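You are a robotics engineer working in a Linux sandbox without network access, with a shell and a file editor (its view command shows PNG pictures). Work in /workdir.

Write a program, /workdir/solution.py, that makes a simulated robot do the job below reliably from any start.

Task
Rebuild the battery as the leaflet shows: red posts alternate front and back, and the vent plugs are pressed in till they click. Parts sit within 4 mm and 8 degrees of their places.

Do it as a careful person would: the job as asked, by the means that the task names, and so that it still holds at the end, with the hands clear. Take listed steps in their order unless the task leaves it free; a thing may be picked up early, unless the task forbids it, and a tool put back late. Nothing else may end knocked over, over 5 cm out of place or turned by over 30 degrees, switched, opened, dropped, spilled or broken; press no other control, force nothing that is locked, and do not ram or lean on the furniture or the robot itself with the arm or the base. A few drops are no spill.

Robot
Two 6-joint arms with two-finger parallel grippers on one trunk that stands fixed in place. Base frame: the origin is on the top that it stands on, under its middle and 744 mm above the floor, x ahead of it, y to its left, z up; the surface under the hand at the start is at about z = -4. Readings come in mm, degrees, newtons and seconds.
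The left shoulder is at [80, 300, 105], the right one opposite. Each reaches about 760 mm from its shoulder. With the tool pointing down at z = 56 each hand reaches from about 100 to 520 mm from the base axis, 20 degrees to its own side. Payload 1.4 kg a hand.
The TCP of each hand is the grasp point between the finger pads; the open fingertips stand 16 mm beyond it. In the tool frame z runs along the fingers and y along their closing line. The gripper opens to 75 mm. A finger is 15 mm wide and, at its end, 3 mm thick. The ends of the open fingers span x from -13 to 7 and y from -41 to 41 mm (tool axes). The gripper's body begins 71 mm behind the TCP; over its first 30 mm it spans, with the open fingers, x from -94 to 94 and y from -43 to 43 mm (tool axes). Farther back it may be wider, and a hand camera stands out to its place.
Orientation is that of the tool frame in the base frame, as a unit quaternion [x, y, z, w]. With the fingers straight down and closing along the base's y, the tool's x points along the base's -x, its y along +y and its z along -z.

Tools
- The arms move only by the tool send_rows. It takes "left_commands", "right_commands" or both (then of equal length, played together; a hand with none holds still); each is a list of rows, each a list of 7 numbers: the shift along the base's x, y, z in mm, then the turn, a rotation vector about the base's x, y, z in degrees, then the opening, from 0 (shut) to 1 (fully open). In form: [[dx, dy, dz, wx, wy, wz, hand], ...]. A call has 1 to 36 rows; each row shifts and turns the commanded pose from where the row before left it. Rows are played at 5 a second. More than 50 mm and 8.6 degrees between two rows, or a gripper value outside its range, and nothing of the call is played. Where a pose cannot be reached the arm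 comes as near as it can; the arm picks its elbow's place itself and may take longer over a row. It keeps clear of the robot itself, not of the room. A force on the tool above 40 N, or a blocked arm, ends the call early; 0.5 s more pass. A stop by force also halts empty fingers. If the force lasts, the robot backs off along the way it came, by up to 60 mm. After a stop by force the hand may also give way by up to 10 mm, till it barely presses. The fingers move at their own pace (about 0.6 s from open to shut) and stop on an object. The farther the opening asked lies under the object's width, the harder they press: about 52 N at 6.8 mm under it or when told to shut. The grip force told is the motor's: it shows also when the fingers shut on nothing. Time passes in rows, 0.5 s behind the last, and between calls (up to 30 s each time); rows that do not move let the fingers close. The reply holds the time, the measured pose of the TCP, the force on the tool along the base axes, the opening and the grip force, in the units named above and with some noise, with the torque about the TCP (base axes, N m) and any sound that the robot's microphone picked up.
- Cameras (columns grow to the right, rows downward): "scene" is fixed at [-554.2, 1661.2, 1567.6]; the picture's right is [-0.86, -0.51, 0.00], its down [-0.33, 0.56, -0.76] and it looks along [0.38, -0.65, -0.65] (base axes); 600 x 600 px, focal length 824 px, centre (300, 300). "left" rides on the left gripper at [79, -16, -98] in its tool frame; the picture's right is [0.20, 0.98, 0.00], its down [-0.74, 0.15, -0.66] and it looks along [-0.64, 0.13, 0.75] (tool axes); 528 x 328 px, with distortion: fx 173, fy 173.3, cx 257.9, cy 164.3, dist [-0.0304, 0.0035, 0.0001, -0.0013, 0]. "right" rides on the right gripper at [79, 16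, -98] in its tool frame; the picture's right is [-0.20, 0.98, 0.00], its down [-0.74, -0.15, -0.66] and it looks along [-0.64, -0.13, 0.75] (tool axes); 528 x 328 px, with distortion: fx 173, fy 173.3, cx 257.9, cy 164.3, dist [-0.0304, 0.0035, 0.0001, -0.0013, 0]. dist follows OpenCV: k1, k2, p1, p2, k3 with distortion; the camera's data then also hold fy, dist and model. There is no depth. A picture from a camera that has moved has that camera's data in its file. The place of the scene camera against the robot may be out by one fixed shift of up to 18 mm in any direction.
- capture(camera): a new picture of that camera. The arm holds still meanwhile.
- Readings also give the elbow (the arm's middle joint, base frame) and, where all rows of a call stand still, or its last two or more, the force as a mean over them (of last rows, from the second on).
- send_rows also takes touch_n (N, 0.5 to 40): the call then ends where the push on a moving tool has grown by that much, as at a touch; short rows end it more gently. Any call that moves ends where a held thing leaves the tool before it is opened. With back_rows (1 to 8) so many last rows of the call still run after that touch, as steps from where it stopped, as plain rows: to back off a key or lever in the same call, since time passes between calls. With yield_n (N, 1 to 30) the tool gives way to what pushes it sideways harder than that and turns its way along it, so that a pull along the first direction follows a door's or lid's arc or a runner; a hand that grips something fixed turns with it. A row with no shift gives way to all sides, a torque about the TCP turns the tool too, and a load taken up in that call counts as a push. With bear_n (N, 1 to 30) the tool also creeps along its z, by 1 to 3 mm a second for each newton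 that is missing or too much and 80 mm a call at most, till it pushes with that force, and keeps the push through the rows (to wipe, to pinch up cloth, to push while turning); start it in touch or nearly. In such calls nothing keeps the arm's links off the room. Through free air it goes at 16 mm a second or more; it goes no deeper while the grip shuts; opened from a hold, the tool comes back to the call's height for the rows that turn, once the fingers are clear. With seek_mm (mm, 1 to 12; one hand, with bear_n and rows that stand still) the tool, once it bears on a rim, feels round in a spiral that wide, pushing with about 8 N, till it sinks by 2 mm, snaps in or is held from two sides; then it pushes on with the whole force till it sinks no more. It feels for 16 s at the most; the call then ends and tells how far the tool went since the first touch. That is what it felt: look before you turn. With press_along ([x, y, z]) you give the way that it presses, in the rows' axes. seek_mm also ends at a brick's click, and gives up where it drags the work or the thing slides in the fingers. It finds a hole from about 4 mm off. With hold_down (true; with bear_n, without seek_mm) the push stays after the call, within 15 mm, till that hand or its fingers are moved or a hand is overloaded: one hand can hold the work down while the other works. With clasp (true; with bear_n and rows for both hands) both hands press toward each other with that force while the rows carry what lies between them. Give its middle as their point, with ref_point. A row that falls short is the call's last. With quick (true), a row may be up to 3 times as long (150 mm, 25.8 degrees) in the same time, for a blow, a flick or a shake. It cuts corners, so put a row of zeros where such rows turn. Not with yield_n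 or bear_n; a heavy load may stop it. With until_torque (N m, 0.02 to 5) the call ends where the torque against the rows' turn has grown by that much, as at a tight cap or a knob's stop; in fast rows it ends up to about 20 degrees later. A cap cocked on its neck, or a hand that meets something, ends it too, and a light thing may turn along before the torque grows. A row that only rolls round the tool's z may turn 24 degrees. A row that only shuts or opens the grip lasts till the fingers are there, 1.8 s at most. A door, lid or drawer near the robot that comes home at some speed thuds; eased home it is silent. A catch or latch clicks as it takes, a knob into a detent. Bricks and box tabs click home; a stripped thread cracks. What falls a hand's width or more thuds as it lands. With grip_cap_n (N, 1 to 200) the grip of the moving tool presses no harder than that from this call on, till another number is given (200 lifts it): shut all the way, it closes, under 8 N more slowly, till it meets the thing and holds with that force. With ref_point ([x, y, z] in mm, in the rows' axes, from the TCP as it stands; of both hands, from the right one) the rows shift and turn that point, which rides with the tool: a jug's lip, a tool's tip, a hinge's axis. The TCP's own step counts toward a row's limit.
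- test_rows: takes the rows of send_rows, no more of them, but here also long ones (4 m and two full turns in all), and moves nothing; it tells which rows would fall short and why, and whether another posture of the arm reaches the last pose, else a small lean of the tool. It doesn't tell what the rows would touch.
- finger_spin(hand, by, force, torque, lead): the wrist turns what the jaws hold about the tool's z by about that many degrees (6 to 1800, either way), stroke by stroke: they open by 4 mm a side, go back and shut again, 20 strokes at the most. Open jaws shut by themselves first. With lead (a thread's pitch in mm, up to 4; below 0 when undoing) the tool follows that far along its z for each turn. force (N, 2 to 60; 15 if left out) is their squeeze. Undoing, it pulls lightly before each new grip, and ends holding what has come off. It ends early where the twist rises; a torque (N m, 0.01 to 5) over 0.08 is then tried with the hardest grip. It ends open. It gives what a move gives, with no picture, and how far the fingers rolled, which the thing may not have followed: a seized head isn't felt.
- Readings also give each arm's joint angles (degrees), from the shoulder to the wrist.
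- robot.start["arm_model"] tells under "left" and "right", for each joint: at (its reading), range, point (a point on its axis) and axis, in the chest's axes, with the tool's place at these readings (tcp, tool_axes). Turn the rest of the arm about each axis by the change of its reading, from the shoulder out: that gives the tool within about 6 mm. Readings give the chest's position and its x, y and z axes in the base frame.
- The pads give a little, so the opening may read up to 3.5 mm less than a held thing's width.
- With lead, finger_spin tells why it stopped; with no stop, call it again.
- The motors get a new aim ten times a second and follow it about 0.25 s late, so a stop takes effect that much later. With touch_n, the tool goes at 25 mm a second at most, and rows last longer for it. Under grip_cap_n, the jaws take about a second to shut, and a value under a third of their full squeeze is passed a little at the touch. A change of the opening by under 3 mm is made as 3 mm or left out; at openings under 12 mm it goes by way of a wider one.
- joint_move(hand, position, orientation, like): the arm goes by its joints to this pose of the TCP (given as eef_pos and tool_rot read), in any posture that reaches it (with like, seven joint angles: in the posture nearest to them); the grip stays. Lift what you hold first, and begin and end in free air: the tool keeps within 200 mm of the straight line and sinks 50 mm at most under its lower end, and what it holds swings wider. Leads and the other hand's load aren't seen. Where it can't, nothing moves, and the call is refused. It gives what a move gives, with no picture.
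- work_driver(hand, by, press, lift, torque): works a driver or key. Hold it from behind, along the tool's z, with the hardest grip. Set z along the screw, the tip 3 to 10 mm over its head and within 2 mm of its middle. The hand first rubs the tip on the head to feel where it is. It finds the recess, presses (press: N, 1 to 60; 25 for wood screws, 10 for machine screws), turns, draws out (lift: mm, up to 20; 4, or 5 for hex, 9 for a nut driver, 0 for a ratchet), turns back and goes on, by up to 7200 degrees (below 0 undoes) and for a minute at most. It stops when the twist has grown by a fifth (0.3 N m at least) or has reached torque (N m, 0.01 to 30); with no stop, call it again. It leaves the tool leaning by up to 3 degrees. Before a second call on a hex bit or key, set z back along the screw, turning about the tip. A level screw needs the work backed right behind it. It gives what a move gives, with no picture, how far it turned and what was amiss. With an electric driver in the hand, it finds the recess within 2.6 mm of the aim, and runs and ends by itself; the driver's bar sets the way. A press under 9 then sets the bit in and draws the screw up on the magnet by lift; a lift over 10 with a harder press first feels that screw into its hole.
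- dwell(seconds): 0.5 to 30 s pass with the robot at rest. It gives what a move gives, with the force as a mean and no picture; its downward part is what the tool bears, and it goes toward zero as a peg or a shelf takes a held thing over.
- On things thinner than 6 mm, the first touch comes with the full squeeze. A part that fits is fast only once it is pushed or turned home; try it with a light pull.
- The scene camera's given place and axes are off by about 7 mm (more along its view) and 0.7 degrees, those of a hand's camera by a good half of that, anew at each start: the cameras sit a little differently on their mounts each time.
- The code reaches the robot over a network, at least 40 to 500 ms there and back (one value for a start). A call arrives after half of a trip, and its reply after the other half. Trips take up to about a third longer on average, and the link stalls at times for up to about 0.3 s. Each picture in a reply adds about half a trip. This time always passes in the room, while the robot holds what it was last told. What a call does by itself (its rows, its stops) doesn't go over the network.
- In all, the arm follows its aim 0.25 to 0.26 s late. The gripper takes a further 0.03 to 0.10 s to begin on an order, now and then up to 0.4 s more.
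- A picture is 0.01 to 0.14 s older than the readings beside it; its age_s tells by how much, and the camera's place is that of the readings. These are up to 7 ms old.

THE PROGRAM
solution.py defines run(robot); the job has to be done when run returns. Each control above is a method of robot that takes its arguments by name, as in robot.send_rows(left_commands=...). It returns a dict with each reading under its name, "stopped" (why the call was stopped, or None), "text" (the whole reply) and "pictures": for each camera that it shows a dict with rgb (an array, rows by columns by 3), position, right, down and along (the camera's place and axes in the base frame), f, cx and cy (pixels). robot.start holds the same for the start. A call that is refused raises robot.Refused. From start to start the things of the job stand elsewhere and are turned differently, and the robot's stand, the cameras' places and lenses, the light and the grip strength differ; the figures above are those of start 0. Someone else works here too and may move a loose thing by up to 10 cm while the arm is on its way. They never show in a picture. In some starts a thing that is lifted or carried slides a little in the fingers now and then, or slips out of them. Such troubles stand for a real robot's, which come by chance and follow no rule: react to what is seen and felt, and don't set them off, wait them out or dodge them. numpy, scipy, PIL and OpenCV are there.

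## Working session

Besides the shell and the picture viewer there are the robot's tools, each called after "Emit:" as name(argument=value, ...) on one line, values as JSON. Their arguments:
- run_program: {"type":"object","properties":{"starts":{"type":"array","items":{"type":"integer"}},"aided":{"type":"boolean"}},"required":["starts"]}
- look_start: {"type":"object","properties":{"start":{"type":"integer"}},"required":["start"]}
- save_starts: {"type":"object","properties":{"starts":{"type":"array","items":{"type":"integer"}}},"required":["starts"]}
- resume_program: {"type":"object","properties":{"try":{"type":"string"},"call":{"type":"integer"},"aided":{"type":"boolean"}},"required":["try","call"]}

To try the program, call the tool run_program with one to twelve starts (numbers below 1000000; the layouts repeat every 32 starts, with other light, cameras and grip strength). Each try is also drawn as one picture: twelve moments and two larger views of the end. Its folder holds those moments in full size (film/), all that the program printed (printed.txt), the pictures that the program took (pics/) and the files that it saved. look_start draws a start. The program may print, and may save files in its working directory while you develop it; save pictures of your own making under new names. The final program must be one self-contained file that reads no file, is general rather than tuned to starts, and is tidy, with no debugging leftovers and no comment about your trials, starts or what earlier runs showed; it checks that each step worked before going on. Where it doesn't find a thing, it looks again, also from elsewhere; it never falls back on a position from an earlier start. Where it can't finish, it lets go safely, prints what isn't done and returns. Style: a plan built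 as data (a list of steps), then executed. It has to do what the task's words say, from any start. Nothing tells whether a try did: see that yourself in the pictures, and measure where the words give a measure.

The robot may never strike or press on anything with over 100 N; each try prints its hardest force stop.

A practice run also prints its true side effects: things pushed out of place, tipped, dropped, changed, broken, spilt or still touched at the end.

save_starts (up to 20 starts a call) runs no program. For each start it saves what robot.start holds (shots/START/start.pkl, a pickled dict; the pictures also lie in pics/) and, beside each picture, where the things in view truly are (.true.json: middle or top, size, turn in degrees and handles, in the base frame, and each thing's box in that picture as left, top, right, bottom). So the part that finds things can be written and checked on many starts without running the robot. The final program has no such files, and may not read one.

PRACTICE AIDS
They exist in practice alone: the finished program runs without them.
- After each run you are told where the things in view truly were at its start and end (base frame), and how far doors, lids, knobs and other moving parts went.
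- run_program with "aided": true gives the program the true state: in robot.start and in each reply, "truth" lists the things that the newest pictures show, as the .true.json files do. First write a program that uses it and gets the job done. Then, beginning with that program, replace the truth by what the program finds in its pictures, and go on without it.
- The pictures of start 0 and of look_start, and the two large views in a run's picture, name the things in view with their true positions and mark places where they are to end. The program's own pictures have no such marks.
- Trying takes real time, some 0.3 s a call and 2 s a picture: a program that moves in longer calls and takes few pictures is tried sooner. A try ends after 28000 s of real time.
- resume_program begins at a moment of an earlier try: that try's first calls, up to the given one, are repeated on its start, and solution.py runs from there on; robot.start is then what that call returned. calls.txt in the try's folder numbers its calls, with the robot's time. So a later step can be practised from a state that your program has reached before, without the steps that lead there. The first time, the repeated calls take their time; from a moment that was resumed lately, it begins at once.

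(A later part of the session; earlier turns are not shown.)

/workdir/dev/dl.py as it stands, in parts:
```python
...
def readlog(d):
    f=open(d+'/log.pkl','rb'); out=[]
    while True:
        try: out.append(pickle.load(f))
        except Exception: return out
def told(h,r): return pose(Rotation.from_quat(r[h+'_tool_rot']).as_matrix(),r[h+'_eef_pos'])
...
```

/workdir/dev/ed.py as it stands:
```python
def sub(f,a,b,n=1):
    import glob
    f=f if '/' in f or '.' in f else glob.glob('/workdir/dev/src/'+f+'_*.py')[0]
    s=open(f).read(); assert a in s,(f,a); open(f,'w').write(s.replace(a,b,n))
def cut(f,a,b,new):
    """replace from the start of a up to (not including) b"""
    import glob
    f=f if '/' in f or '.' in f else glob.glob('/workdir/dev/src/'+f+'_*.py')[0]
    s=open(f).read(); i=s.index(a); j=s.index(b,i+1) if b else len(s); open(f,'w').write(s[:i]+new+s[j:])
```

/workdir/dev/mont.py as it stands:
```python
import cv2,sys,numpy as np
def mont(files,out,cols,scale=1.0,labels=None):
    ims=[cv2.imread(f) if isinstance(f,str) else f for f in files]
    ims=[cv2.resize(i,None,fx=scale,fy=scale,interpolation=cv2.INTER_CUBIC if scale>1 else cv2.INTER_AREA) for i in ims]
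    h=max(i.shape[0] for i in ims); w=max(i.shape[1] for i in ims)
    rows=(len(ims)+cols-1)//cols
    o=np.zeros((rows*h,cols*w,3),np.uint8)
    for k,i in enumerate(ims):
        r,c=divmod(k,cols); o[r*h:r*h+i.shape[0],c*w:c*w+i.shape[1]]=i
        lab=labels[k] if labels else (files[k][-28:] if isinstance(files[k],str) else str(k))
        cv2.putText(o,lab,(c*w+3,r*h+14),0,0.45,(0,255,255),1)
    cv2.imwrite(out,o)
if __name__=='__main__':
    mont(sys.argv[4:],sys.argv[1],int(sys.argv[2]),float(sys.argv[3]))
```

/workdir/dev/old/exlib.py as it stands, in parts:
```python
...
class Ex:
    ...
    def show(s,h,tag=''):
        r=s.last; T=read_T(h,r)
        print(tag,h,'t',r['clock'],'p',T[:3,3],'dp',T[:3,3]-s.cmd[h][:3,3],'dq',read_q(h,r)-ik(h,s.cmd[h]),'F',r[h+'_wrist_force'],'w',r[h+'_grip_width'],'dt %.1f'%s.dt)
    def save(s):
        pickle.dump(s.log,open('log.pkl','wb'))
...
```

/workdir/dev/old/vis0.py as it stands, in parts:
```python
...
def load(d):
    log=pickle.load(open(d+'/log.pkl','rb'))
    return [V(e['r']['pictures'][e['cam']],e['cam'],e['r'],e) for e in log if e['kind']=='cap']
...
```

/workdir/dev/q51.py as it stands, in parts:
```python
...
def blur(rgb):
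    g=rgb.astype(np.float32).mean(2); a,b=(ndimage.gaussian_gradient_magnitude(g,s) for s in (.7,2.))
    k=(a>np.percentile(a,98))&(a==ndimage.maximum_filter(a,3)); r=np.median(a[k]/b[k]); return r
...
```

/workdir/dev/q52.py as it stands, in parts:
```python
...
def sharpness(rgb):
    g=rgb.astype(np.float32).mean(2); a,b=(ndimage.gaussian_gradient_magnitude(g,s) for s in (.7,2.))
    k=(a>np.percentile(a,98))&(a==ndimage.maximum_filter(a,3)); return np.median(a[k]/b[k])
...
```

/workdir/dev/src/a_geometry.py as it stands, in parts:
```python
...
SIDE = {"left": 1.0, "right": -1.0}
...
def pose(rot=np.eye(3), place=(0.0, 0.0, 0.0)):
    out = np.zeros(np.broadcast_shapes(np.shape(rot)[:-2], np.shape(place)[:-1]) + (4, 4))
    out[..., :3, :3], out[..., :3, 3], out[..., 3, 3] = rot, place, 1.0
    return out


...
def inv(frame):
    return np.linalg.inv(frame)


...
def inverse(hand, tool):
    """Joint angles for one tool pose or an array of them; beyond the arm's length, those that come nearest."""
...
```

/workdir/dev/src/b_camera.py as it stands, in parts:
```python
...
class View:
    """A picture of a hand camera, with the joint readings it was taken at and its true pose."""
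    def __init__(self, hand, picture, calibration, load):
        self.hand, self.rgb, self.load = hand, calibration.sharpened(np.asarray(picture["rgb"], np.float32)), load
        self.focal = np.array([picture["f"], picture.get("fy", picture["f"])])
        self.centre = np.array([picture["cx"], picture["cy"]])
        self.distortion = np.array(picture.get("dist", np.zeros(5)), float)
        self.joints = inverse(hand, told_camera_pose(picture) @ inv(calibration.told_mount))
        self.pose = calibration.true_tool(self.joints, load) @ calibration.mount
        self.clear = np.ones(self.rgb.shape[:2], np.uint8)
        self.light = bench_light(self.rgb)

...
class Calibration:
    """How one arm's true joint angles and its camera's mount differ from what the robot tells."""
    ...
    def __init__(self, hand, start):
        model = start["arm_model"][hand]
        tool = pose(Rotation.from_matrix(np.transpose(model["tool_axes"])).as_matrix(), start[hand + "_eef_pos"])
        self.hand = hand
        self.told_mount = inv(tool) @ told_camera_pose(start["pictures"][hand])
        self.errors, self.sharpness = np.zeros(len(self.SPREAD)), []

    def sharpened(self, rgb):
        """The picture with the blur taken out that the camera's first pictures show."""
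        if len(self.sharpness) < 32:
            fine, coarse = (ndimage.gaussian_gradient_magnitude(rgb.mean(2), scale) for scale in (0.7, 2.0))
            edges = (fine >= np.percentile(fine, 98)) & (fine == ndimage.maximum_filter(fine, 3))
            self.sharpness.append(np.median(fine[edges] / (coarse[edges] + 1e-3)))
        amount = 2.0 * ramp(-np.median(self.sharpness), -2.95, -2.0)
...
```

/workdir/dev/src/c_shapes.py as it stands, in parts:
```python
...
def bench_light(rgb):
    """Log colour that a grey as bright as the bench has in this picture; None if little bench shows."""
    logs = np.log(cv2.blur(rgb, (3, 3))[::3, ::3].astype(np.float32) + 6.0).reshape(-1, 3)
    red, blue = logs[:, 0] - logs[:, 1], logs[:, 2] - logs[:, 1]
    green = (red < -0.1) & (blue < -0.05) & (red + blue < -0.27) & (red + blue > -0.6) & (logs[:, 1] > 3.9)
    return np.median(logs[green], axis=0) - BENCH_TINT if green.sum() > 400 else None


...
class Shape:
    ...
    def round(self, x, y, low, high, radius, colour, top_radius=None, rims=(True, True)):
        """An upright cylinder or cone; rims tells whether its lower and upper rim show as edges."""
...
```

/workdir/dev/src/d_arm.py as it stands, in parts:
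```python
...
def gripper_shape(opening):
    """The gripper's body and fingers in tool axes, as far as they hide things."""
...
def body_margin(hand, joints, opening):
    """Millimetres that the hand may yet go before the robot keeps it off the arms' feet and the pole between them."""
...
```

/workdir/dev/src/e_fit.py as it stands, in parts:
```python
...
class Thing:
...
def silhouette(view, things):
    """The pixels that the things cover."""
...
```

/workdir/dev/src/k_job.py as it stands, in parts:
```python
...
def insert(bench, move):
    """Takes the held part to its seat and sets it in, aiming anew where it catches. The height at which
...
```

```bash
cd /workdir/dev; sed -n 1,118p src/d_arm.py; cat > q64.py <<'EOF'
from dl import *
# colour cast of each hand camera at the start
R=[]
for f in glob.glob('/workdir/shots/*/start.pkl'):
    s=int(f.split('/')[-2]); st=pickle.load(open(f,'rb'))
    for h in SIDE:
        c=Calibration(h,st); v=View(h,st['pictures'][h],c,0.); raw=st['pictures'][h]['rgb']
        m=cv2.erode(silhouette(v,[Thing(gripper_shape(75.),v.pose@inv(c.mount))]),np.ones((25,25)))>0
        L=np.log(cv2.blur(raw,(5,5)).astype(float)+6)[m]; g=np.median(L[:,1]); d=np.median(L-L[:,1:2],0)
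        noise=np.median(np.abs(raw.astype(float)-cv2.blur(raw.astype(float),(5,5)))[m])
        R.append((s,h=='left',g,d[0],d[2],c.sharpness[0],noise,*(v.light[[1]].tolist()+(v.light-v.light[1])[[0,2]].tolist() if v.light is not None else [np.nan]*3)))
R=np.array(R); np.save('/tmp/R.npy',R)
print(len(R)); print('level red blue sharp noise | light level red blue')
print(np.nanpercentile(R[:,2:],[0,2,10,50,90,98,100],axis=0))
bad=~(np.abs(R[:,8:]-R[:,3:5]-np.nanmedian(R[:,8:]-R[:,3:5],0)).max(1)<.06)
print(np.nanmedian(R[:,8:]-R[:,3:5],0)); print(R[bad|(np.abs(R[:,3:5]).max(1)>.15)])
EOF
python3 q64.py
```

```text
# --------------------------------------------------------------------------------------------------
# The arms
# --------------------------------------------------------------------------------------------------

# Cross sections of a finger from its tip to its root: z, x of its back, x of its front, thickness.
FINGER = np.array([[14.0, -6.0, 6.5, 2.5], [-15.0, -35.0, 7.5, 7.0], [-39.0, -60.0, 7.5, 17.0],
                   [-54.0, -95.0, 7.5, 23.5], [-72.0, -95.0, 8.0, 23.5]])
# Balls that the robot keeps off its upper arm's axis: centre, radius, and the finger that each goes with.
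GRIPPER_BALLS = np.array([[-75, 0, -70, 93, 0], [85, -22, -112, 67, 0], [-42, 0, -151, 80, 0], [-20, 0, -80, 88, 0],
                          [-19, 0, -57, 94, 1], [-19, 0, -57, 94, -1]], float)
# The same for the robot's body; all but the last two are on both sides of the gripper.
BODY_BALLS = np.array([[-2, 9, 6, 9, 1], [-81, 50, -62, 17, 0], [-13, 41, -46, 25, 0], [-59, 0, -83, 39, 0],
                       [84, -17, -112, 17, 0], [32, 0, -121, 18, 0]], float)
LINK_RADIUS = 48.0
DEAD_BAND = np.array([0.35, 0.65, 0.55, 0.5, 0.45, 0.35])   # degrees by which friction holds a joint back
STIFFNESS = np.array([1.4, 1.8, 1.4, 0.17, 0.17, 0.17])     # N m for each degree that a joint lags


def gripper_shape(opening):
    """The gripper's body and fingers in tool axes, as far as they hide things."""
    shape = Shape(0.0)
    shape.wedge(np.array([(x, y, z) for x in (-95.0, 9.0) for y in (-50.0, 50.0) for z in (-67.0, -130.0)]))
    for side in (-1.0, 1.0):
        sections = [[(x, side * (opening / 2 + y), z) for x in (back, front) for y in (0.0, thickness)]
                    for z, back, front, thickness in FINGER]
        for near, far in zip(sections, sections[1:]):
            shape.wedge(np.array(near + far))
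    return shape


def link_balls(hand, joints):
    """Centres of balls of LINK_RADIUS that cover the arm from its shoulder to its wrist."""
    points, axes, _ = arm_chain(hand, joints)
    shoulder, elbow, knuckle, wrist = (points[..., k, None, :] for k in (1, 2, 3, 4))
    crook = elbow + 55.0 * unit(np.cross(knuckle - elbow, axes[..., 1, None, :]))
    shares = np.linspace(0.0, 1.0, 8)[:, None]
    return np.concatenate([shoulder + shares * (elbow - shoulder), crook + shares * (knuckle - crook),
                           (knuckle + wrist) / 2, wrist, wrist + 48.0 * axes[..., 4, None, :]], -2)


def fold_margin(hand, joints, opening):
    """Degrees by which the elbow may yet bend before the robot keeps the gripper off the upper arm."""
    margin, bent = np.full(joints.shape[:-1], 20.0), joints[..., 2] > 112.0
    points, _, tools = arm_chain(hand, joints[bent])
    balls = apply(tools, GRIPPER_BALLS[:, :3] * [1, SIDE[hand], 1]) - points[:, 1, None]
    apart = (np.broadcast_to(opening, bent.shape)[bent] / 2 - 12.0)[:, None] * GRIPPER_BALLS[:, 4]
    balls, along = balls + apart[..., None] * tools[:, None, :3, 1], unit(points[:, 2] - points[:, 1])[:, None]
    gaps = norm(balls - along * np.maximum(np.sum(balls * along, -1, keepdims=True), 0.0)) - GRIPPER_BALLS[:, 3]
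    margin[bent] = gaps.min(1) / 4.5
    return margin


def body_margin(hand, joints, opening):
    """Millimetres that the hand may yet go before the robot keeps it off the arms' feet and the pole between them."""
    balls = np.vstack([BODY_BALLS, BODY_BALLS[:-2] * [1, -1, 1, 1, -1]])
    centres = (balls[:, :3] + np.outer(balls[:, 4], [0.0, opening / 2, 0.0])) * [1, SIDE[hand], 1]
    x, y, z = np.concatenate([apply(forward(hand, joints), centres), link_balls(hand, joints)[:, 10:]], 1).T
    aside = np.abs(np.abs(y) - 300.0)
    foot = box_distance(np.abs(x - 66.0) - 25.0, aside - 104.0, z + 0.21 * aside - 80.0)
    socket, pole = box_distance(np.hypot(x, y) - 49.0, z - 50.0), np.hypot(0.93 * x + 0.35 * z - 32.0, y) - 20.0
    return (np.min([foot, socket, pole], 0).T - np.append(balls[:, 3], [37.0] * 9)).min(1)


class Mishap(Exception):
    """Something did not go as planned."""


class Arm:
    """One arm with its camera. Paths are lists of the joint readings wanted, one for each row."""

    def __init__(self, robot, hand):
        self.robot, self.hand = robot, hand
        self.calibration = Calibration(hand, robot.start)
        self.opening, self.load, self.held, self.bias = FULL_OPENING, 0.0, np.eye(4), np.zeros(6)
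        self.light, self.clicked, self.partner = np.log([110.0, 110.0, 110.0]), False, None
        self.note(robot.start)
        self.aim, self.command, self.adrift = self.joints, forward(hand, self.joints), False

    def note(self, reply):
        hand = self.hand
        told = pose(Rotation.from_quat(reply[hand + "_tool_rot"]).as_matrix(), reply[hand + "_eef_pos"])
        self.joints, self.width = inverse(hand, told), reply[hand + "_grip_width"]
        self.holding = self.opening == 0.0 and self.width > 4.0 and reply[hand + "_grip_force"] > 8.0
        heard = reply.get("text", "").partition("heard:")[2]
        self.clicked = (self.clicked or "snap" in heard or "click" in heard) and "pop" not in heard
        if interruption(reply):
            self.aim, self.command, self.adrift = self.joints, told, True

    def tool_at(self, joints):
        return self.calibration.true_tool(joints, self.load)

    @property
    def tool(self):
        return self.tool_at(self.joints)

    @property
    def target(self):
        return self.tool_at(self.aim)

    @property
    def miss(self):
        return difference(self.target, self.tool)

    def joints_for(self, tool):
        return self.calibration.reading_for(tool, self.load)

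    def eased(self, tools, opening, spare):
        """These poses (n x 4 x 4), tilted outward where the arm is stretched or the wrist at its stop,
        and shifted outward where the arm is folded too far, till so many degrees are to spare."""
        outward = unit((tools[:, :3, 3] - arm_base(self.hand)) * [1, 1, 0])
        for _ in range(20):
            joints = self.joints_for(tools)
            strained = np.minimum(joints[:, 2:3] - JOINT_LOW[2], JOINT_HIGH[3] - joints[:, 3:4]) < spare
            folded = fold_margin(self.hand, joints, opening)[:, None] < spare
            if not (strained | folded).any():
                break
184
level red blue sharp noise | light level red blue
[[ 3.69 -0.46 -0.11  1.84  0.96  4.52 -0.13 -0.1 ]
 [ 3.73 -0.09 -0.1   1.91  0.96  4.56 -0.09 -0.06]
 [ 3.79 -0.03 -0.05  2.09  1.12  4.62 -0.04 -0.04]
 [ 3.97  0.01 -0.02  2.55  1.64  4.76  0.   -0.  ]
 [ 4.14  0.06  0.03  3.12  2.32  4.94  0.04  0.03]
 [ 4.28  0.09  0.06  3.51  2.8   5.01  0.07  0.05]
 [ 4.43  0.14  0.25  3.81  2.92  5.16  0.11  0.07]]
[-0.01  0.01]
[[54.    1.    4.17 -0.46  0.25  2.09  1.44  4.98  0.03  0.06]]
```

```bash
cd /workdir/dev && cat > /tmp/e.py <<'EOF'
import sys; sys.path.insert(0,'/workdir/dev')
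from ed import *
sub('b','calibration.sharpened(np.asarray(picture["rgb"], np.float32))','calibration.developed(picture["rgb"])')
sub('b','''        self.errors, self.sharpness = np.zeros(len(self.SPREAD)), []

    def sharpened(self, rgb):
        """The picture with the blur taken out that the camera's first pictures show."""
''','''        self.errors, self.sharpness = np.zeros(len(self.SPREAD)), []
        gripper = np.asarray(start["pictures"][hand]["rgb"])[-50:, 220:310].mean((0, 1))
        self.gains = np.float32(gripper[1] / gripper)

    def developed(self, rgb):
        """The picture without the cast that the grey gripper shows and the blur that the camera's first pictures show."""
        rgb = np.float32(rgb) * self.gains
''')
EOF
python3 /tmp/e.py; python3 q64.py | tail -12; python3 - <<'EOF'
from dl import *
R=np.load('/tmp/R.npy'); ims=[];lab=[]
for i in [*np.argsort(R[:,5])[:2],np.argmax(R[:,5]),np.argmax(R[:,2]),np.argmin(R[:,2]),np.argmin(R[:,3])]:
    s,h=int(R[i,0]),['right','left'][int(R[i,1])]
    if len(ims)==5: s,h=54,'left'
    st=pickle.load(open(f'/workdir/shots/{s}/start.pkl','rb')); v=View(h,st['pictures'][h],Calibration(h,st),0.); ims.append(v.rgb[...,::-1].copy()); lab.append('%d %s'%(s,h))
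mont(ims,'/workdir/view/a.png',3,.9,lab)
print([(int(r[0]),int(r[1]),round(r[5],2)) for r in R[np.argsort(R[:,5])[:10]]]); print([(int(r[0]),int(r[1]),round(r[6],2)) for r in R[np.argsort(-R[:,6])[:6]]])
EOF
```

```text
 [133.     1.     3.91   0.1   -0.1    2.28   2.36   4.66  -0.06   0.04]
 [ 22.     1.     3.83   0.04  -0.04   2.68   1.52   4.68  -0.05   0.04]
 [110.     1.     3.83   0.08  -0.08   2.1    1.08   4.65  -0.02   0.04]
 [123.     0.     3.95  -0.06   0.06   2.82   1.8    4.83   0.01  -0.02]
 [154.     1.     3.93   0.1   -0.11   2.21   1.16   4.77  -0.07   0.05]
 [154.     0.     4.13   0.08  -0.11   2.87   2.2    4.94  -0.03   0.05]
 [ 15.     1.     4.08   0.03  -0.04   1.96   2.16   4.91  -0.04   0.04]
 [ 15.     0.     3.97   0.03  -0.05   2.78   1.88   4.8   -0.04   0.03]
 [127.     1.     4.08   0.07  -0.07   2.86   1.76   4.84  -0.04   0.04]
 [129.     0.     3.78   0.09  -0.1    2.11   1.56   4.73  -0.04   0.02]
 [114.     0.     3.91  -0.01   0.04   3.53   1.32   4.78  -0.04  -0.  ]
 [140.     1.     3.93  -0.05   0.02   2.23   2.44   4.69   0.    -0.03]]
[(143, 0, np.float64(1.85)), (116, 1, np.float64(1.85)), (27, 1, np.float64(1.9)), (131, 1, np.float64(1.91)), (101, 1, np.float64(1.92)), (120, 1, np.float64(1.93)), (3, 1, np.float64(1.93)), (15, 1, np.float64(1.96)), (146, 1, np.float64(1.98)), (23, 1, np.float64(2.0))]
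[(137, 1, np.float64(2.92)), (117, 0, np.float64(2.92)), (1, 1, np.float64(2.92)), (10, 1, np.float64(2.88)), (149, 1, np.float64(2.76)), (141, 1, np.float64(2.56))]
```

View /workdir/view/a.png

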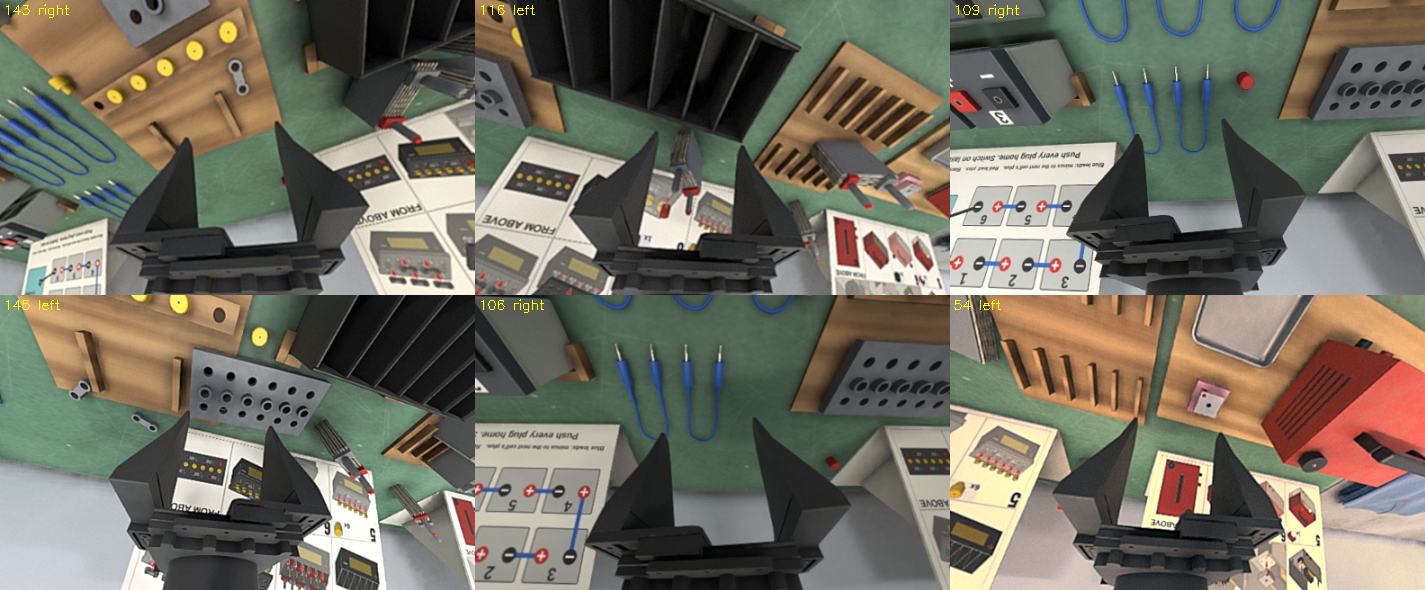

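```bash
cd /workdir/dev && python3 - <<'EOF'
from dl import *
a=pickle.load(open('/workdir/shots/54/start.pkl','rb'))['pictures']['left']['rgb']
for s in (22,118,150):
    b=pickle.load(open(f'/workdir/shots/{s}/start.pkl','rb'))['pictures']['left']['rgb']
    if s==22:
        for k in range(3): print('54 ch',k,np.percentile(a[...,k],[1,5,15,30,50,70,85,95]))
    for k in range(3): print(s,'ch',k,np.percentile(b[...,k],[1,5,15,30,50,70,85,95]))
X=[]
for f in glob.glob('/workdir/shots/*/start.pkl'):
    st=pickle.load(open(f,'rb'))
    for h in SIDE:
        raw=st['pictures'][h]['rgb']; l=bench_light(raw)
        if '/54/' not in f and l is not None: X.append([*raw[-50:,220:310].mean((0,1)),*l])
X=np.array(X)
for c in (0,6,15,25,40):
    g=np.log(X[:,:3]+c); g=(g-g[:,1:2])[:,[0,2]]; l=(X[:,3:]-X[:,4:5])[:,[0,2]]
    print(c,[np.polyfit(g[:,k],l[:,k],1) for k in (0,1)],(l-g).std(0)*100,l.std(0)*100)
print('54 gripper',a[-50:,220:310].mean((0,1)),'bench',a[120:135,95:115].mean((0,1)),'wall',a[270:300,470:510].mean((0,1)),'wood',a[40:60,130:160].mean((0,1)))
EOF
```

```text
54 ch 0 [ 17.  27.  45.  68.  96. 115. 135. 160.]
54 ch 1 [ 31.  43.  54.  98. 128. 157. 190. 238.]
54 ch 2 [ 39.  47.  69. 105. 129. 169. 240. 255.]
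22 ch 0 [ 18.  34.  49.  81. 113. 141. 164. 203.]
22 ch 1 [ 15.  29.  38.  66.  96. 119. 141. 195.]
22 ch 2 [ 13.  23.  35.  55.  75.  96. 142. 185.]
118 ch 0 [ 25.  38.  57.  87. 122. 148. 168. 214.]
118 ch 1 [ 19.  31.  40.  71. 100. 123. 146. 200.]
118 ch 2 [ 16.  24.  37.  59.  77. 100. 145. 187.]
150 ch 0 [ 18.  30.  45.  72. 102. 126. 144. 184.]
150 ch 1 [ 16.  26.  34.  63.  90. 110. 132. 182.]
150 ch 2 [ 14.  22.  34.  55.  72.  93. 138. 179.]
0 [array([ 0.71, -0.01]), array([ 0.55, -0.  ])] [1.96 2.41] [3.45 2.74]
6 [array([ 0.81, -0.01]), array([ 0.63, -0.  ])] [1.66 2.07] [3.45 2.74]
15 [array([ 0.95, -0.01]), array([ 0.75, -0.  ])] [1.49 1.78] [3.45 2.74]
25 [array([ 1.11, -0.01]), array([ 0.88, -0.  ])] [1.52 1.66] [3.45 2.74]
40 [array([ 1.35, -0.01]), array([ 1.07, -0.  ])] [1.7  1.64] [3.45 2.74]
54 gripper [33.26 56.71 75.92] bench [ 72.27 146.6  153.46] wall [133.21 209.14 251.26] wood [119.33 144.32 128.84]
```

```bash
cd /workdir/dev && python3 - <<'EOF'
from ed import *
sub('b','[-50:, 220:310].mean((0, 1))\n','[-50:, 220:310].mean((0, 1)) + 15.0\n')
EOF
python3 q64.py | tail -12; cat src/h_plan.py
```

```text
 [122.     0.     3.99   0.     0.03   2.42   1.4    4.84   0.02  -0.02]
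 [  7.     1.     3.91   0.08  -0.04   2.86   2.48   4.76  -0.04   0.03]
 [143.     1.     4.11   0.02   0.02   2.59   1.88   4.84   0.04  -0.05]
 [143.     0.     4.03   0.     0.04   1.85   1.     4.84   0.02  -0.03]
 [133.     1.     3.91   0.1   -0.1    2.28   2.36   4.66  -0.03   0.02]
 [110.     1.     3.83   0.08  -0.08   2.09   1.08   4.65   0.01   0.02]
 [123.     0.     3.95  -0.06   0.06   2.82   1.8    4.83  -0.01  -0.  ]
 [154.     1.     3.93   0.1   -0.11   2.21   1.16   4.77  -0.04   0.02]
 [154.     0.     4.13   0.08  -0.11   2.87   2.2    4.94  -0.     0.02]
 [127.     1.     4.08   0.07  -0.07   2.86   1.76   4.84  -0.02   0.02]
 [129.     0.     3.78   0.09  -0.1    2.1    1.56   4.73  -0.01  -0.01]
 [140.     1.     3.93  -0.05   0.02   2.23   2.44   4.69  -0.01  -0.03]]


# --------------------------------------------------------------------------------------------------
# Choosing grips and routes
# --------------------------------------------------------------------------------------------------


@dataclass(eq=False)
class Grip:
    """A way to hold a part: the tool's pose in the part's axes before and after the fingers shut, and
    the opening before and in the hold. A pack that is held by its posts may slowly droop."""
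    tool: np.ndarray
    final: np.ndarray
    opening: float
    width: float
    cost: float
    by_posts: bool


def pinches(point, closings, tilts, depths, width, spare, cost=0.0, lean=0.0, twist=0.0, by_posts=False):
    """Grips at a point of a part. The fingers close along lines of these headings, are tilted so far
    from the part's top and reach so deep beyond the point; the first depth is the best. Shutting them
    takes out any lean and twists the part."""
    def tool(closing, askew, tilt, depth):
        return pose(turn(2, closing - 90.0) @ turn(0, askew) @ turn(1, tilt) @ TOOL_DOWN, point) @ shift(z=depth - FINGER[0, 0])

    return [Grip(tool(closing + flip, lean, tilt, depth), tool(closing + flip + twist, 0.0, tilt, depth),
                 width + spare, width, cost + 1.5 * rank, by_posts)
            for closing in closings for flip in (0.0, 180.0) for rank, depth in enumerate(depths) for tilt in tilts]


def pack_grips():
    """Grips across a pack's plates and, for one that lies flat, grips from its top to its bottom."""
    grips = pinches((0, 0, 6), [0], fan(60, 10), (8, 3), 23.0, 16.0)
    grips += pinches((0, 0, -22), [0], fan(180, 20), (8,), 23.0, 16.0, 2.0)
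    for side in (-1, 1):
        grips += pinches((0, 22 * side, 6), [0], fan(120, 15), (8,), 23.0, 16.0, 2.5)
        face = pose(turn(1, 90.0 * side), (0.0, 0.0, -18.9))
        grips += [replace(grip, tool=face @ grip.tool, final=face @ grip.final)
                  for aside in (-8, 0, 8) for grip in pinches((0, aside, 0), [0], fan(50, 10), (5, 1), 71.8, 3.2, 10.0)]
    return grips


def post_grips():
    """Grips that hold a pack by one post or both; low down, the fingers may meet the straps first."""
    clear, low, body = [], [], Shape(50.0)
    body.box((-13.5, -40.0, -56.0), (13.5, 40.0, 24.5), ANY)
    for height, cost in ((40, 4.0), (35, 6.0), (45, 5.0)):
        clear += pinches((0, 0, height), [90], fan(150, 10), (10, 7), 59.0, 13.0, cost, by_posts=True)
        for side in (-1, 1):
            for skew in fan(45, 15):
                clear += pinches((0, POST_OFFSET * side, height), [90 + skew], fan(150, 15), (8,), 9.0, 12.0,
                                 cost + 8.0 + abs(skew) / 10, by_posts=True)
    for height in (27, 31, 35):
        low += pinches((0, 0, height), [90], fan(150, 10), (10, 7), 61.5, 10.5, 11.0, by_posts=True)
    return unhindered(body, clear) + unhindered(PACK, low)


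def lid_grips():
    grips = pinches((0, 0, 7), [0], fan(50, 10), (3.5, 1.5, -0.5), 46.0, 8.0)
    for x in CELLS[2:4]:
        grips += pinches((x, 0, 7), ROUND[2:7], fan(50, 10), (3.5, 1.5, -0.5), 17.0, 8.0, 2.0)
    return grips


def link_grips():
    grips = pinches((0, 0, 0), [0], fan(180, 10), (4, 1.5, -1), 45.0, 9.0)
    for side in (-1, 1):
        for top in (0, 180):
            ring = (side * PITCH / 2, 0, 0)
            grips += pinches(ring, [76, 90, 104], top + fan(40, 10), (4, 1.5, -1), 16.0, 9.0, 2.0)
            for twist in (-20, 20):
                grips += pinches(ring, [90 - 1.9 * twist], top + fan(40, 10), (4, 1.5), 16.0, 9.0, 9.0, twist=twist)
            for lean in (-15, 15):
                grips += pinches(ring, [75, 90, 105], top + fan(30, 15), (2, 0), 16.0, 9.0, 9.0, lean)
    return grips


def sliding_grips():
    """The shut fingers set on a link's face, to slide it out of a place where it can't be gripped."""
    return [replace(grip, final=grip.tool) for x in (-PITCH / 2, -6, 6, PITCH / 2) for top in (0, 180) for lean in fan(24, 12)
            for grip in pinches((x, 0, 0), ROUND, top + fan(24, 12), (-5.5,), 0.0, 0.0, 14.0 + abs(x) / 3, lean)]


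def round_grips(height, depths):
    grips = pinches((0, 0, height), ROUND[:1], fan(180, 7.5), depths, 17.8, 9.0)
    grips += pinches((0, 0, height), ROUND[1:], fan(180, 15), depths, 17.8, 9.0)
    for lean in (-20, 20):
        grips += pinches((0, 0, height), ROUND, fan(180, 15), depths[1:], 17.8, 11.0, 9.0, lean)
    return grips


def unhindered(shape, grips):
    """The grips in which the part itself is not in the gripper's way."""
    hulls = {width: gripper_hull(width + 1.0) for width in {(grip.width + grip.opening) / 2 for grip in grips}}
    return [grip for grip in grips for hull in [hulls[(grip.width + grip.opening) / 2]]
            if (shape.distance(apply(grip.tool, hull[:, :3])) > np.maximum(hull[:, 3] - 6.0, 0.3)).all()]


ROUND = np.arange(0.0, 180.0, 22.5)
GRIPS = {PACK: unhindered(PACK, pack_grips()), LID: unhindered(LID, lid_grips()), LINK: unhindered(LINK, link_grips()),
         PLUG: round_grips(5.8, (4.5, 2, -0.5)), COVER: round_grips(3.0, (7, 4, 0))}
LAST_RESORTS = {PACK: post_grips(), LINK: sliding_grips()}
ANY_TURN = pose(turn(2, np.arange(0.0, 360.0, 22.5)))
SYMMETRIES = {PACK: ANY_TURN[:1], LID: ANY_TURN[::8], PLUG: ANY_TURN, COVER: ANY_TURN,
              LINK: np.vstack([ANY_TURN[::8], ANY_TURN[::8] @ pose(turn(0, 180.0))])}
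RELAY_RESTS = {PACK: turn(1, [0, 90, -90]), LID: STANDING, LINK: turn(0, [0, 180, 25, -25, 155, -155]),
               PLUG: turn(0, [0, 90, 115]), COVER: turn(0, [0, 90, 115])}
LIFT = 35.0
STRETCHED = 58.0    # the elbow angle below which the arm is hard to place


def fingertips(tools, openings):
    """Where the two fingertips are (... x 2 x 3)."""
    across = tools[..., None, :3, 1] * np.multiply.outer(openings, [[-0.5], [0.5]])
    return apply(tools, [(0.0, 0.0, FINGER[0, 0])]) + across


def arm_room(world, arm, joints, opening, hull, without):
    """The room that the arm and the hull (points in tool axes, and the room they need) have to spare."""
    tools, balls = arm.tool_at(joints), arm.calibration.links(joints)
    points, outer = apply(tools, hull[:, :3]), np.flatnonzero(hull[:, 3] > 10.0)[::2]
    own = (norm(points[:, outer, None] - balls[:, None, :7:2]).min(2) - np.minimum(hull[outer, 3], 20.0)).min(1) - 35.0
    points, wanted = np.concatenate([points, balls[:, 10:]], 1), np.append(hull[:, 3], [LINK_RADIUS] * (balls.shape[1] - 10))
    beside = (norm(points[..., :2] - arm_base(arm.hand)[:2] * [1, -1]) - wanted).min(1) - 52.0
    return np.min([world.room(points, wanted, without), own, beside, 0.5 * body_margin(arm.hand, joints, opening) - 4.5], 0)


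def posture_costs(arm, tools, tops, openings):
    """How awkward it is to hold the tool so and to raise it to the tops; infinite where that can't be done."""
    tilt, margin = angle_between(tools[..., :3, 2], -UP), np.full(tools.shape[:-2], 8.0)
    able, openings = (tilt < 76.0) & (np.abs(tools[..., 2, 1]) < 0.72), np.broadcast_to(openings, tilt.shape)
    costs = (tilt / 25.0) ** 2
    for poses in (tools, tops):
        joints = arm.joints_for(poses[able])
        margin[able] = np.min([joint_margin(joints), fold_margin(arm.hand, joints, openings[able]), margin[able]], 0)
        costs[able] += (np.maximum(STRETCHED - joints[:, 2], 0.0) / 20.0) ** 2
        able &= margin > 1.5
    return np.where(able, costs + 0.25 * (8.0 - margin), np.inf)


def crowding_costs(world, arm, tools, tops, openings, without):
    """How tight it is for the gripper at these poses and on its way to the tops; infinite where it won't fit."""
    room, ways = np.full(len(tools), 10.0), difference(tops, tools) if len(tools) else None
    for opening in set(openings):
        hull = gripper_hull(opening)
        for share in (0.0, 0.3, 1.0):
            free = np.flatnonzero(np.equal(openings, opening) & (room > -world.SQUEEZE))
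            for batch in (free[k:k + 200] for k in range(0, len(free), 200)):
                joints = arm.joints_for(nudged(tools[batch], share * ways[batch]))
                room[batch] = np.minimum(room[batch], arm_room(world, arm, joints, opening, hull, without))
    return np.where(room > -world.SQUEEZE, 4.0 / (1.0 + np.maximum(room, 0.0)) - 5.0 * np.minimum(room, 0.0), np.inf)


@dataclass
class Move:
    """One part taken from where it is to a goal, in one grip. It enters the goal over the last entry mm.
    While it is off the ground, origin is where it came from."""
    cost: float
    thing: Thing
    arm: Arm
    grip: Grip
    goal: np.ndarray
    entry: float
    origin: np.ndarray = None


class Planner:
    """Finds the moves that are open for one thing."""

    def __init__(self, world, arms, thing, ignored=(), grips=GRIPS):
        self.world, self.thing, self.without, self.starts = world, thing, (thing, *ignored), []
        every, self.sliding = np.array(grips[thing.shape]), grips is LAST_RESORTS and thing.shape is LINK
        poses, openings = thing.pose @ np.array([grip.tool for grip in every]), np.array([grip.opening for grip in every])
        for arm in arms:
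            able = np.isfinite(posture_costs(arm, poses, poses, openings))
            if able.any():
                self._add_starts(arm, every[able], poses[able], openings[able])

    def _add_starts(self, arm, grips, tools, openings):
        tops = arm.eased(lifted(tools, LIFT), openings, 1.6)
        costs = posture_costs(arm, tools, tops, openings) + 0.1 * norm(difference(tops, lifted(tools, LIFT)))
        costs += [grip.cost for grip in grips]
        for hand, tool, opening in self.thing.failures:
            steps, apart = difference(tools, tool), norm(fingertips(tools, openings)[:, None] - fingertips(tool, opening)[:, None])
            costs += 1.0 + 5.0 * (hand == arm.hand) * ramp(-norm(steps[:, 3:]) - norm(steps[:, :3]), -50.0, -5.0)
            costs += 5.0 * ramp(-apart.min((1, 2)), -20.0, -5.0)
        able = np.isfinite(costs)
        costs[able] += crowding_costs(self.world, arm, tools[able], tops[able], openings[able], self.without)
        able = costs < costs.min() + 18.0
        if able.any():
            self.starts.append((arm, grips[able], costs[able]))

    def moves(self, goals, entry, checks):
        """The best move of each arm to each of these poses, best first."""
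        found = []
        for arm, grips, start_costs in self.starts:
            finals = np.array([grip.final for grip in grips])
            short = release_height(self.thing.shape, finals, entry)
            rises, widths = np.maximum(entry + 14.0 - short, 25.0), np.array([grip.width + 5.0 for grip in grips])
            start_costs = start_costs + np.where(short < 42.0, 0.05 * short, np.inf)
            for batch in np.array_split(goals, len(goals) * len(grips) // 8000 + 1):
                tools = lifted(batch[:, None] @ finals, short)
                tops = lifted(tools, rises)
                costs = start_costs + (2.0 if entry else 1.0) * posture_costs(arm, tools, tops, widths)
                goal, grip = np.nonzero(np.isfinite(costs) & (np.argsort(np.argsort(costs, 1), 1) < checks))
                costs = costs[goal, grip] + crowding_costs(self.world, arm, tools[goal, grip], tops[goal, grip], widths[grip],
                                                           self.without)
                for k in set(goal[np.isfinite(costs)]):
                    best = np.argmin(np.where(goal == k, costs, np.inf))
                    found.append(Move(costs[best], self.thing, arm, grips[grip[best]], batch[k], entry))
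        return sorted(found, key=lambda move: move.cost)


def release_height(shape, grips, entry):
    """How far above its seat a part is let go: the fingers don't fit into a cell beside a pack."""
    tips = apply(grips, [(x, 0.0, FINGER[0, 0]) for x in FINGER[0, 1:3]])[..., 2].min(-1)
    return np.maximum(PACK_DEPTH + 2.5 - tips, 0.0) * (shape is PACK and entry > 0)


def elbow_room(world, thing, points):
    """How far points on the bench (... x 3) are from everything but the thing."""
    room = world.distance(points).astype(float)
    for other in world.things:
        if other is not thing:
            local = apply(inv(other.pose), points + 9.0 * UP)
            room = np.minimum(room, norm(local - np.clip(local, other.shape.low, other.shape.high)))
    return room


def resting_poses(world, thing, rest, near, count=8):
    """Poses in which the thing can be put down on the bare bench in this way, on a few spots near a point."""
    spots = np.mgrid[130:480:20, -520:640:20, 0:1].reshape(3, -1).T.astype(float)
    spots = spots[np.min([norm(spots - arm_base(hand) * [1, 1, 0]) for hand in SIDE], 0) > 170.0]
    room = elbow_room(world, thing, spots)
    costs, found = np.where(room > thing.shape.high[:2].min() + 14.0, norm(spots - near) - 4.0 * room, np.inf), []
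    turns, outline = turn(2, np.arange(0.0, 360.0, 30.0)) @ rest, lattice(thing.shape.low, thing.shape.high, 20.0)
    while len(found) < count and np.isfinite(costs.min()):
        spot = spots[np.argmin(costs)]
        poses = pose(turns, spot - UP * (thing.shape.edges[:, :3] @ rest[2]).min())
        poses = poses[elbow_room(world, thing, apply(poses, outline) * [1, 1, 0]).min(1) > 12.0]
        found += [poses] * bool(len(poses))
        costs[norm(spots - spot) < (70.0 if len(poses) else 25.0)] = np.inf
    return np.vstack(found + [np.zeros((0, 4, 4))])


def tilt_to_go(shape, rot):
    tilt = angle_between(rot[:3, 2], UP)
    return min(tilt, 180.0 - tilt) if shape is LINK else tilt


def slid_poses(world, thing):
    """Poses nearby to which the thing can be slid without meeting anything."""
    outline = apply(thing.pose, thing.shape.edges[:, :3]) * [1, 1, 0]
    ways = 55.0 * turn(2, np.arange(0.0, 360.0, 20.0))[..., 0]
    room = elbow_room(world, thing, outline + (np.linspace(0.0, 1.0, 6)[:, None, None] * ways)[:, :, None]).min(2)
    return pose(np.eye(3), ways[room.min(0) > np.clip(room[0] - 1.0, 0.0, 6.0)]) @ thing.pose


def relays(world, planner, seat):
    """A few good moves that put the thing down on the bench, no further from upright than it is now.
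    A small part that is let go aslant tips onto its nearest face."""
    thing = planner.thing
    if planner.sliding:
        yield from planner.moves(slid_poses(world, thing), 0.0, 12)
        return
    for rest in RELAY_RESTS[thing.shape]:
        if tilt_to_go(thing.shape, rest) < tilt_to_go(thing.shape, thing.pose) + (55.0 if thing.shape is PACK else 10.0):
            moves = planner.moves(resting_poses(world, thing, rest, 0.7 * seat[:3, 3] + 0.3 * thing.place), 0.0, 6)
            for _ in range(8):
                if moves:
                    yield moves[0]
                    steps = difference(np.array([move.goal for move in moves]), moves[0].goal)
                    moves = [move for move, step in zip(moves, steps) if norm(step * [1, 1, 1, 2, 2, 2]) > 110.0]


def resting_place(world, move, goal, detour):
    """Where the arm can put its part down as it now sits in the fingers, upright if it can.
    Any other place than the goal costs the detour."""
    planner, grip = Planner(world, [], move.thing), replace(move.grip, final=inv(move.arm.held))
    planner.starts.append((move.arm, np.array([grip]), np.zeros(1)))
    others = np.vstack([resting_poses(world, move.thing, rest, goal[:3, 3], 12) for rest in (np.eye(3), goal[:3, :3])])
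    options = [(each.cost + 0.25 * tilt_to_go(move.thing.shape, each.goal) + extra, each.goal)
               for goals, extra in ((goal[None], 0.0), (others, detour)) for each in planner.moves(goals, 0.0, 1)]
    return min(options, key=lambda option: option[0])[1] if options else goal


def onward_cost(world, arms, relay, seats, entry):
    """What it will cost to take a part on to its seat from where this move leaves it."""
    left, place = Thing(relay.thing.shape, relay.goal), relay.goal[:3, 3]
    tilt = tilt_to_go(left.shape, left.pose)
    if left.shape is PACK and tilt > 45.0:
        upright = resting_poses(world, relay.thing, np.eye(3), place, 3)
        costs = [9.0 + move.cost for move in Planner(world, arms, left, [relay.thing], LAST_RESORTS).moves(upright, 0.0, 3)]
    else:
        costs = [move.cost for move in Planner(world, arms, left, [relay.thing]).moves(seats, entry, 100 // len(seats))]
    return min(costs + [30.0 + 0.3 * tilt + 0.05 * norm(place - seats[0, :3, 3])])


def next_move(world, arms, things, seat, entry):
    """The move that takes one of the things to the seat, or else one after which it can be gripped anew."""
    shape = things[0].shape
    seats, planners, best, total = seat @ SYMMETRIES[shape], [], None, np.inf
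    for thing in things:
        if total > 7.0:
            planners.append(Planner(world, arms, thing))
            for move in planners[-1].moves(seats, entry, 300 // len(seats))[:1]:
                if move.cost < total:
                    best, total = move, move.cost
    if total > 18.0 and shape in LAST_RESORTS:
        planners += [Planner(world, arms, thing, grips=LAST_RESORTS) for thing in things]
    for planner in planners:
        for move in relays(world, planner, seat) if total > 12.0 and planner.starts else ():
            if move.cost + 9.0 < total:
                cost = move.cost + 3.0 + onward_cost(world, arms, move, seats, entry)
                if cost < total:
                    best, total = move, cost
    return best


def visible_share(arm, tool, thing, others):
    """How much of the thing's near side the camera sees from this pose of the tool."""
    eye, skin = (tool @ arm.calibration.mount)[:3, 3], thing.shape.skin[::len(thing.shape.skin) // 60 + 1]
    points = apply(thing.pose, skin[:, :3])
    points = np.vstack([eye, points[np.sum((eye - points) * (skin[:, 3:6] @ thing.pose[:3, :3].T), 1) > 0.0]])
    hidden = np.zeros(len(points) - 1, bool)
    for other in [Thing(gripper_shape(arm.opening), tool), *others]:
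        if norm(other.place - thing.place) < 250.0:
            local = apply(inv(other.pose), points)
            hidden |= other.shape.hides(local[0], local[1:])
    end_on = ramp(abs(unit(eye - thing.place) @ thing.pose[:3, 2]), 0.0, 0.75) if thing.shape is COVER else 1.0
    return (1.0 - hidden.mean()) * end_on


def viewpoint(world, arm, thing, wished):
    """A pose of the tool from which the camera sees the thing well: the wished one if that will do."""
    others = [other for other in world.things if other is not thing]
    best, least = wished, 40.0 * (0.7 - visible_share(arm, wished, thing, others))
    if least > 0.0:
        rots = (turn(2, np.arange(0.0, 360.0, 30.0))[:, None] @ turn(1, [0.0, 25.0, -25.0]) @ TOOL_DOWN).reshape(-1, 3, 3)
        tools = arm.eased(np.vstack([pose(rots, wished[:3, 3] + height * UP) for height in (10.0, 90.0)]), arm.opening, 2.0)
        costs = 0.3 * posture_costs(arm, tools, tools, arm.opening) + 0.01 * norm(difference(tools, wished))
        costs += crowding_costs(world, arm, tools, lifted(tools, -8.0), [arm.opening] * len(tools), ())
        for tool, cost in zip(tools[costs < 12.0], costs[costs < 12.0]):
            cost += 40.0 * (0.7 - visible_share(arm, tool, thing, others))
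            if cost < least:
                best, least = tool, cost
    return best


def route(world, arm, end, hull, without):
    """A path from where the arm is to these joint readings, raised as far as it takes to keep clear."""
    hull, opening = hull + [0.0, 0.0, 0.0, 10.0], max(arm.opening, arm.width)

    def leg(*stops):
        path = np.vstack([joint_line(a, b, 16.0) for a, b in zip(stops, stops[1:])])
        unfolded = 12.0 * fold_margin(arm.hand, path, opening) - 15.0
        room = np.minimum(arm_room(world, arm, path, opening, hull, without), unfolded)
        return len(path) + 0.15 * np.sum((10.0 - room) ** 2), list(stops)

    def higher(joints, height):
        return np.clip(arm.near(lifted(arm.tool_at(joints), height)), JOINT_LOW, JOINT_HIGH) if height else joints

    def climb(joints, share):
        options = (higher(joints, height) for height in (0.0, 45.0, 100.0))
        return [leg(joints, via, via + share * (HIGH - via) * [0, 1, 1, 1, 1, 0]) for via in options]

    best = (np.inf, None)
    for share in (0.0, 0.3, 0.6, 1.0):
        descents = climb(end, share)
        for up, first in climb(arm.aim, share):
            for down, last in descents:
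                if up + down + len(joint_line(first[-1], last[-1], 16.0)) < best[0]:
                    best = min(best, (up + down + leg(first[-1], last[-1])[0], first + last[::-1]), key=lambda each: each[0])
    stops = best[1]
    return np.vstack([joint_line(a, b) for a, b in zip(stops, stops[1:]) if norm(a - b) > 0.2] + [end])
```

```bash
cd /workdir/dev && awk -F/ '$1>=433 && $1<=622' ../runs/030_start39/trace.txt | grep -v "recheck" | cut -c1-190 | sed 's/  */ /g'; grep "found link" ../runs/030_start39/trace.txt | head -6
```

```text
433/145 t740 base 0.87 [-0.2 -0.4 -0.4 -0.1 0.2 -0.0]
433/145 t740 after 0.87 [-0.3 0.2 0.2 1.0 0.8 -0.3] T[ 0.9 0.4 -3.5] t0/0 False
433/145 t740 DONE link of cells 4 and 5
433/145 t740 == link of cells 5 and 6 left [ 124.5 -249.6 5.3] w0 tilt 26>26 19.88 relay part 0>0
436/146 t754 look 0.84 [ 1.8 -0.7 0.5 -0.5 -0.7 0.1] T[-1.6 1.2 -3.8] t0/0
437/146 t756 settle [-0.6 -0.8 0.1 0.0 0.0 0.1] [-0.1 0.2 -0.3 0.2 0.1 0.1]
438/146 t759 slide [ 0.5 -5.4 15.4 -2.1 -0.3 -0.2]
439/146 t763 slide [ -1.2 -10.5 5.5 -2.4 -0.2 -0.0]
470/160 t814 found link [ 137.4 -225.4 7.6] 89.97 0.55 T[-1.7 0.2 -2.6] t90/89
569/224 t900 == link of cells 5 and 6 left [ 137.3 -225.0 8.2] w45 tilt 39>24 23.77 relay part 90>155
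574/225 t926 look 0.69 [ 0.8 -1.4 0.5 -0.1 0.9 -0.1] T[-2.4 1.1 -3.8] t90/89
575/225 t928 settle [-0.8 -0.4 -0.4 -0.1 0.3 -0.1] [-0.0 0.1 -0.0 -0.1 -0.3 0.1]
576/225 t931 at grasp [ 1.9 -1.5 1.2 0.1 -0.3 0.3]
577/225 t932 TEXT left hand out of reach, approached as far as the arm can: row 2 (row 2: the arm would meet the robot's body; short by 4.0 mm and 1.0 degrees)
577/225 t932 MISHAP the arm fell short
610/239 t985 found link [ 137.5 -225.3 7.9] 89.74 0.61 T[-1.8 0.1 -3.0] t90/89
610/239 t985 == link of cells 5 and 6 left [ 137.5 -225.3 7.9] w45 tilt 40>25 36.58 relay part 90>25
615/240 t1010 look 0.66 [-0.3 -1.5 0.8 -0.6 0.4 0.1] T[-1.4 1.5 -3.8] t90/90
616/240 t1012 settle [-2.6 0.4 0.5 -0.2 -0.0 -0.6] [-0.2 -0.3 0.4 -0.2 -0.2 -0.3]
617/240 t1014 settle [-1.6 -2.1 2.9 -0.7 0.0 -0.2] [-0.2 -0.3 0.0 -0.4 -0.2 0.1]
618/240 t1016 settle [-2.4 -0.5 2.4 -0.5 -0.1 -0.4] [-0.2 -0.5 0.4 -0.4 -0.1 -0.2]
619/240 t1019 at grasp [ 3.1 -0.4 -0.0 0.2 -0.1 0.5]
620/240 t1020 TEXT left hand out of reach, approached as far as the arm can: row 2 (row 2: the arm would meet the robot's body; short by 3.0 mm and 1.0 degrees)
620/240 t1020 MISHAP the arm fell short
621/240 t1021 TEXT left hand out of reach, approached as far as the arm can: row 1 (row 1: the arm would meet the robot's body; short by 7.0 mm and 1.0 degrees)
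621/240 t1021 MISHAP the arm fell short
622/240 t1022 TEXT left hand out of reach, approached as far as the arm can: row 1 (row 1: the arm would meet the robot's body; short by 6.0 mm and 1.0 degrees)
622/240 t1022 MISHAP the arm fell short
97/64 t71   found link [ 275.0 -478.9   11.4] 1.00 0.75 T[ 2.0 -2.1 -6.4] t0/0
97/64 t71   found link [ 124.5 -249.6    5.3] 1.84 0.72 T[ 1.5 -1.4 -6.3] t0/1
97/64 t71   found link [ 138.7 -399.9    5.2] 3.75 0.72 T[ 2.3 -2.1 -6.2] t0/3
97/64 t71   found link [ 404.0 -228.0    5.3] 5.30 0.69 T[ 1.0 -1.0 -6.3] t0/5
97/64 t71   found link [ 509.1 -494.0    4.8] 9.43 0.69 T[ 0.9  0.0 -5.8] t0/9
470/160 t814   found link [ 137.4 -225.4    7.6] 89.97 0.55 T[-1.7  0.2 -2.6] t90/89
```

```bash
cd /workdir/dev && python3 - <<'EOF'
from dl import *
L=readlog('/workdir/runs/030_start39')
for i in [576,577,578,579,580,619,620,621,622,623,624,625,650,677,678]:
    n,kw,r=L[i]
    rows=np.array(kw.get('left_commands',[[0]*7]))
    print(i,n,len(rows),rows[:,:6].sum(0).round(1),rows[-1,6].round(2),r['left_eef_pos'],r['left_grip_width'],r['left_wrist_force'],'margin %.1f'%body_margin('left',inverse('left',told('left',r))[None],r['left_grip_width'])[0],r['stopped'],[l[:220] for l in r['text'].splitlines() if 'reach' in l or 'stop' in l])
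print(L[620][2]['text'][:900])
EOF
```

```text
576 send_rows 9 [ -0.2  -0.4 -20.1   0.    0.   -0. ] 0.72 [146.1, -209.7, 18.7] 53.8 [-1.2, 2.7, -0.1] margin 4.3 None []
577 send_rows 6 [-1.3  1.1 -0.9 -0.1  0.2 -0.2] 0.72 [143.7, -208.4, 16.4] 53.8 [1.8, -5.0, 0.0] margin 2.8 None ["left hand out of reach, approached as far as the arm can: row 2 (row 2: the arm would meet the robot's body; short by 4.0 mm and 1.0 degrees)"]
578 joint_move 1 [0 0 0 0 0 0] 0 [145.2, -207.4, 14.4] 53.8 [-0.9, 2.6, -1.0] margin 3.9 None []
579 send_rows 2 [0. 0. 0. 0. 0. 0.] 0.72 [144.7, -207.6, 14.7] 53.8 [0.3, -1.1, 0.1] margin 3.6 None []
580 send_rows 3 [ 1.6 -0.3 36.   0.1 -0.2  0.2] 0.72 [144.6, -205.5, 39.3] 53.8 [-0.6, -1.4, -2.3] margin 8.5 None []
619 send_rows 9 [ -1.1  -0.6 -19.1  -0.2  -0.   -0.2] 0.72 [146.2, -209.1, 17.4] 53.8 [-0.9, 1.3, -0.8] margin 3.7 None []
620 send_rows 6 [-2.2  0.4  0.  -0.1  0.1 -0.3] 0.72 [144.4, -207.4, 14.5] 53.8 [2.1, -1.1, 2.6] margin 2.9 None ["left hand out of reach, approached as far as the arm can: row 2 (row 2: the arm would meet the robot's body; short by 3.0 mm and 1.0 degrees)"]
621 send_rows 2 [-5.6 -0.6  2.8 -0.8  0.  -1. ] 0.72 [144.4, -207.4, 14.5] 53.8 [2.6, 0.1, 1.8] margin 2.9 None ["left hand out of reach, approached as far as the arm can: row 1 (row 1: the arm would meet the robot's body; short by 7.0 mm and 1.0 degrees)"]
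622 send_rows 2 [-5.6 -0.6  2.8 -0.8  0.  -1. ] 0.72 [144.4, -207.4, 14.5] 53.8 [2.0, 0.3, 1.6] margin 2.9 None ["left hand out of reach, approached as far as the arm can: row 1 (row 1: the arm would meet the robot's body; short by 6.0 mm and 1.0 degrees)"]
623 send_rows 2 [-5.6 -0.6  2.8 -0.8  0.  -1. ] 0.72 [144.4, -207.4, 14.5] 53.8 [1.8, 0.0, 2.7] margin 2.9 None ["left hand out of reach, approached as far as the arm can: row 1 (row 1: the arm would meet the robot's body; short by 6.0 mm and 1.0 degrees)"]
624 send_rows 2 [-5.6 -0.6  2.8 -0.8  0.  -1. ] 0.72 [144.4, -207.4, 14.5] 53.8 [1.6, 0.8, 2.2] margin 2.9 None ["left hand out of reach, approached as far as the arm can: row 1 (row 1: the arm would meet the robot's body; short by 7.0 mm and 1.0 degrees)"]
625 send_rows 2 [-5.6 -0.6  2.8 -0.8  0.  -1. ] 0.72 [144.4, -207.4, 14.5] 53.8 [1.2, -0.5, 2.5] margin 2.9 None ["left hand out of reach, approached as far as the arm can: row 1 (row 1: the arm would meet the robot's body; short by 6.0 mm and 1.0 degrees)"]Traceback (most recent call last):
  File "<stdin>", line 4, in <module>
IndexError: list index out of range
```

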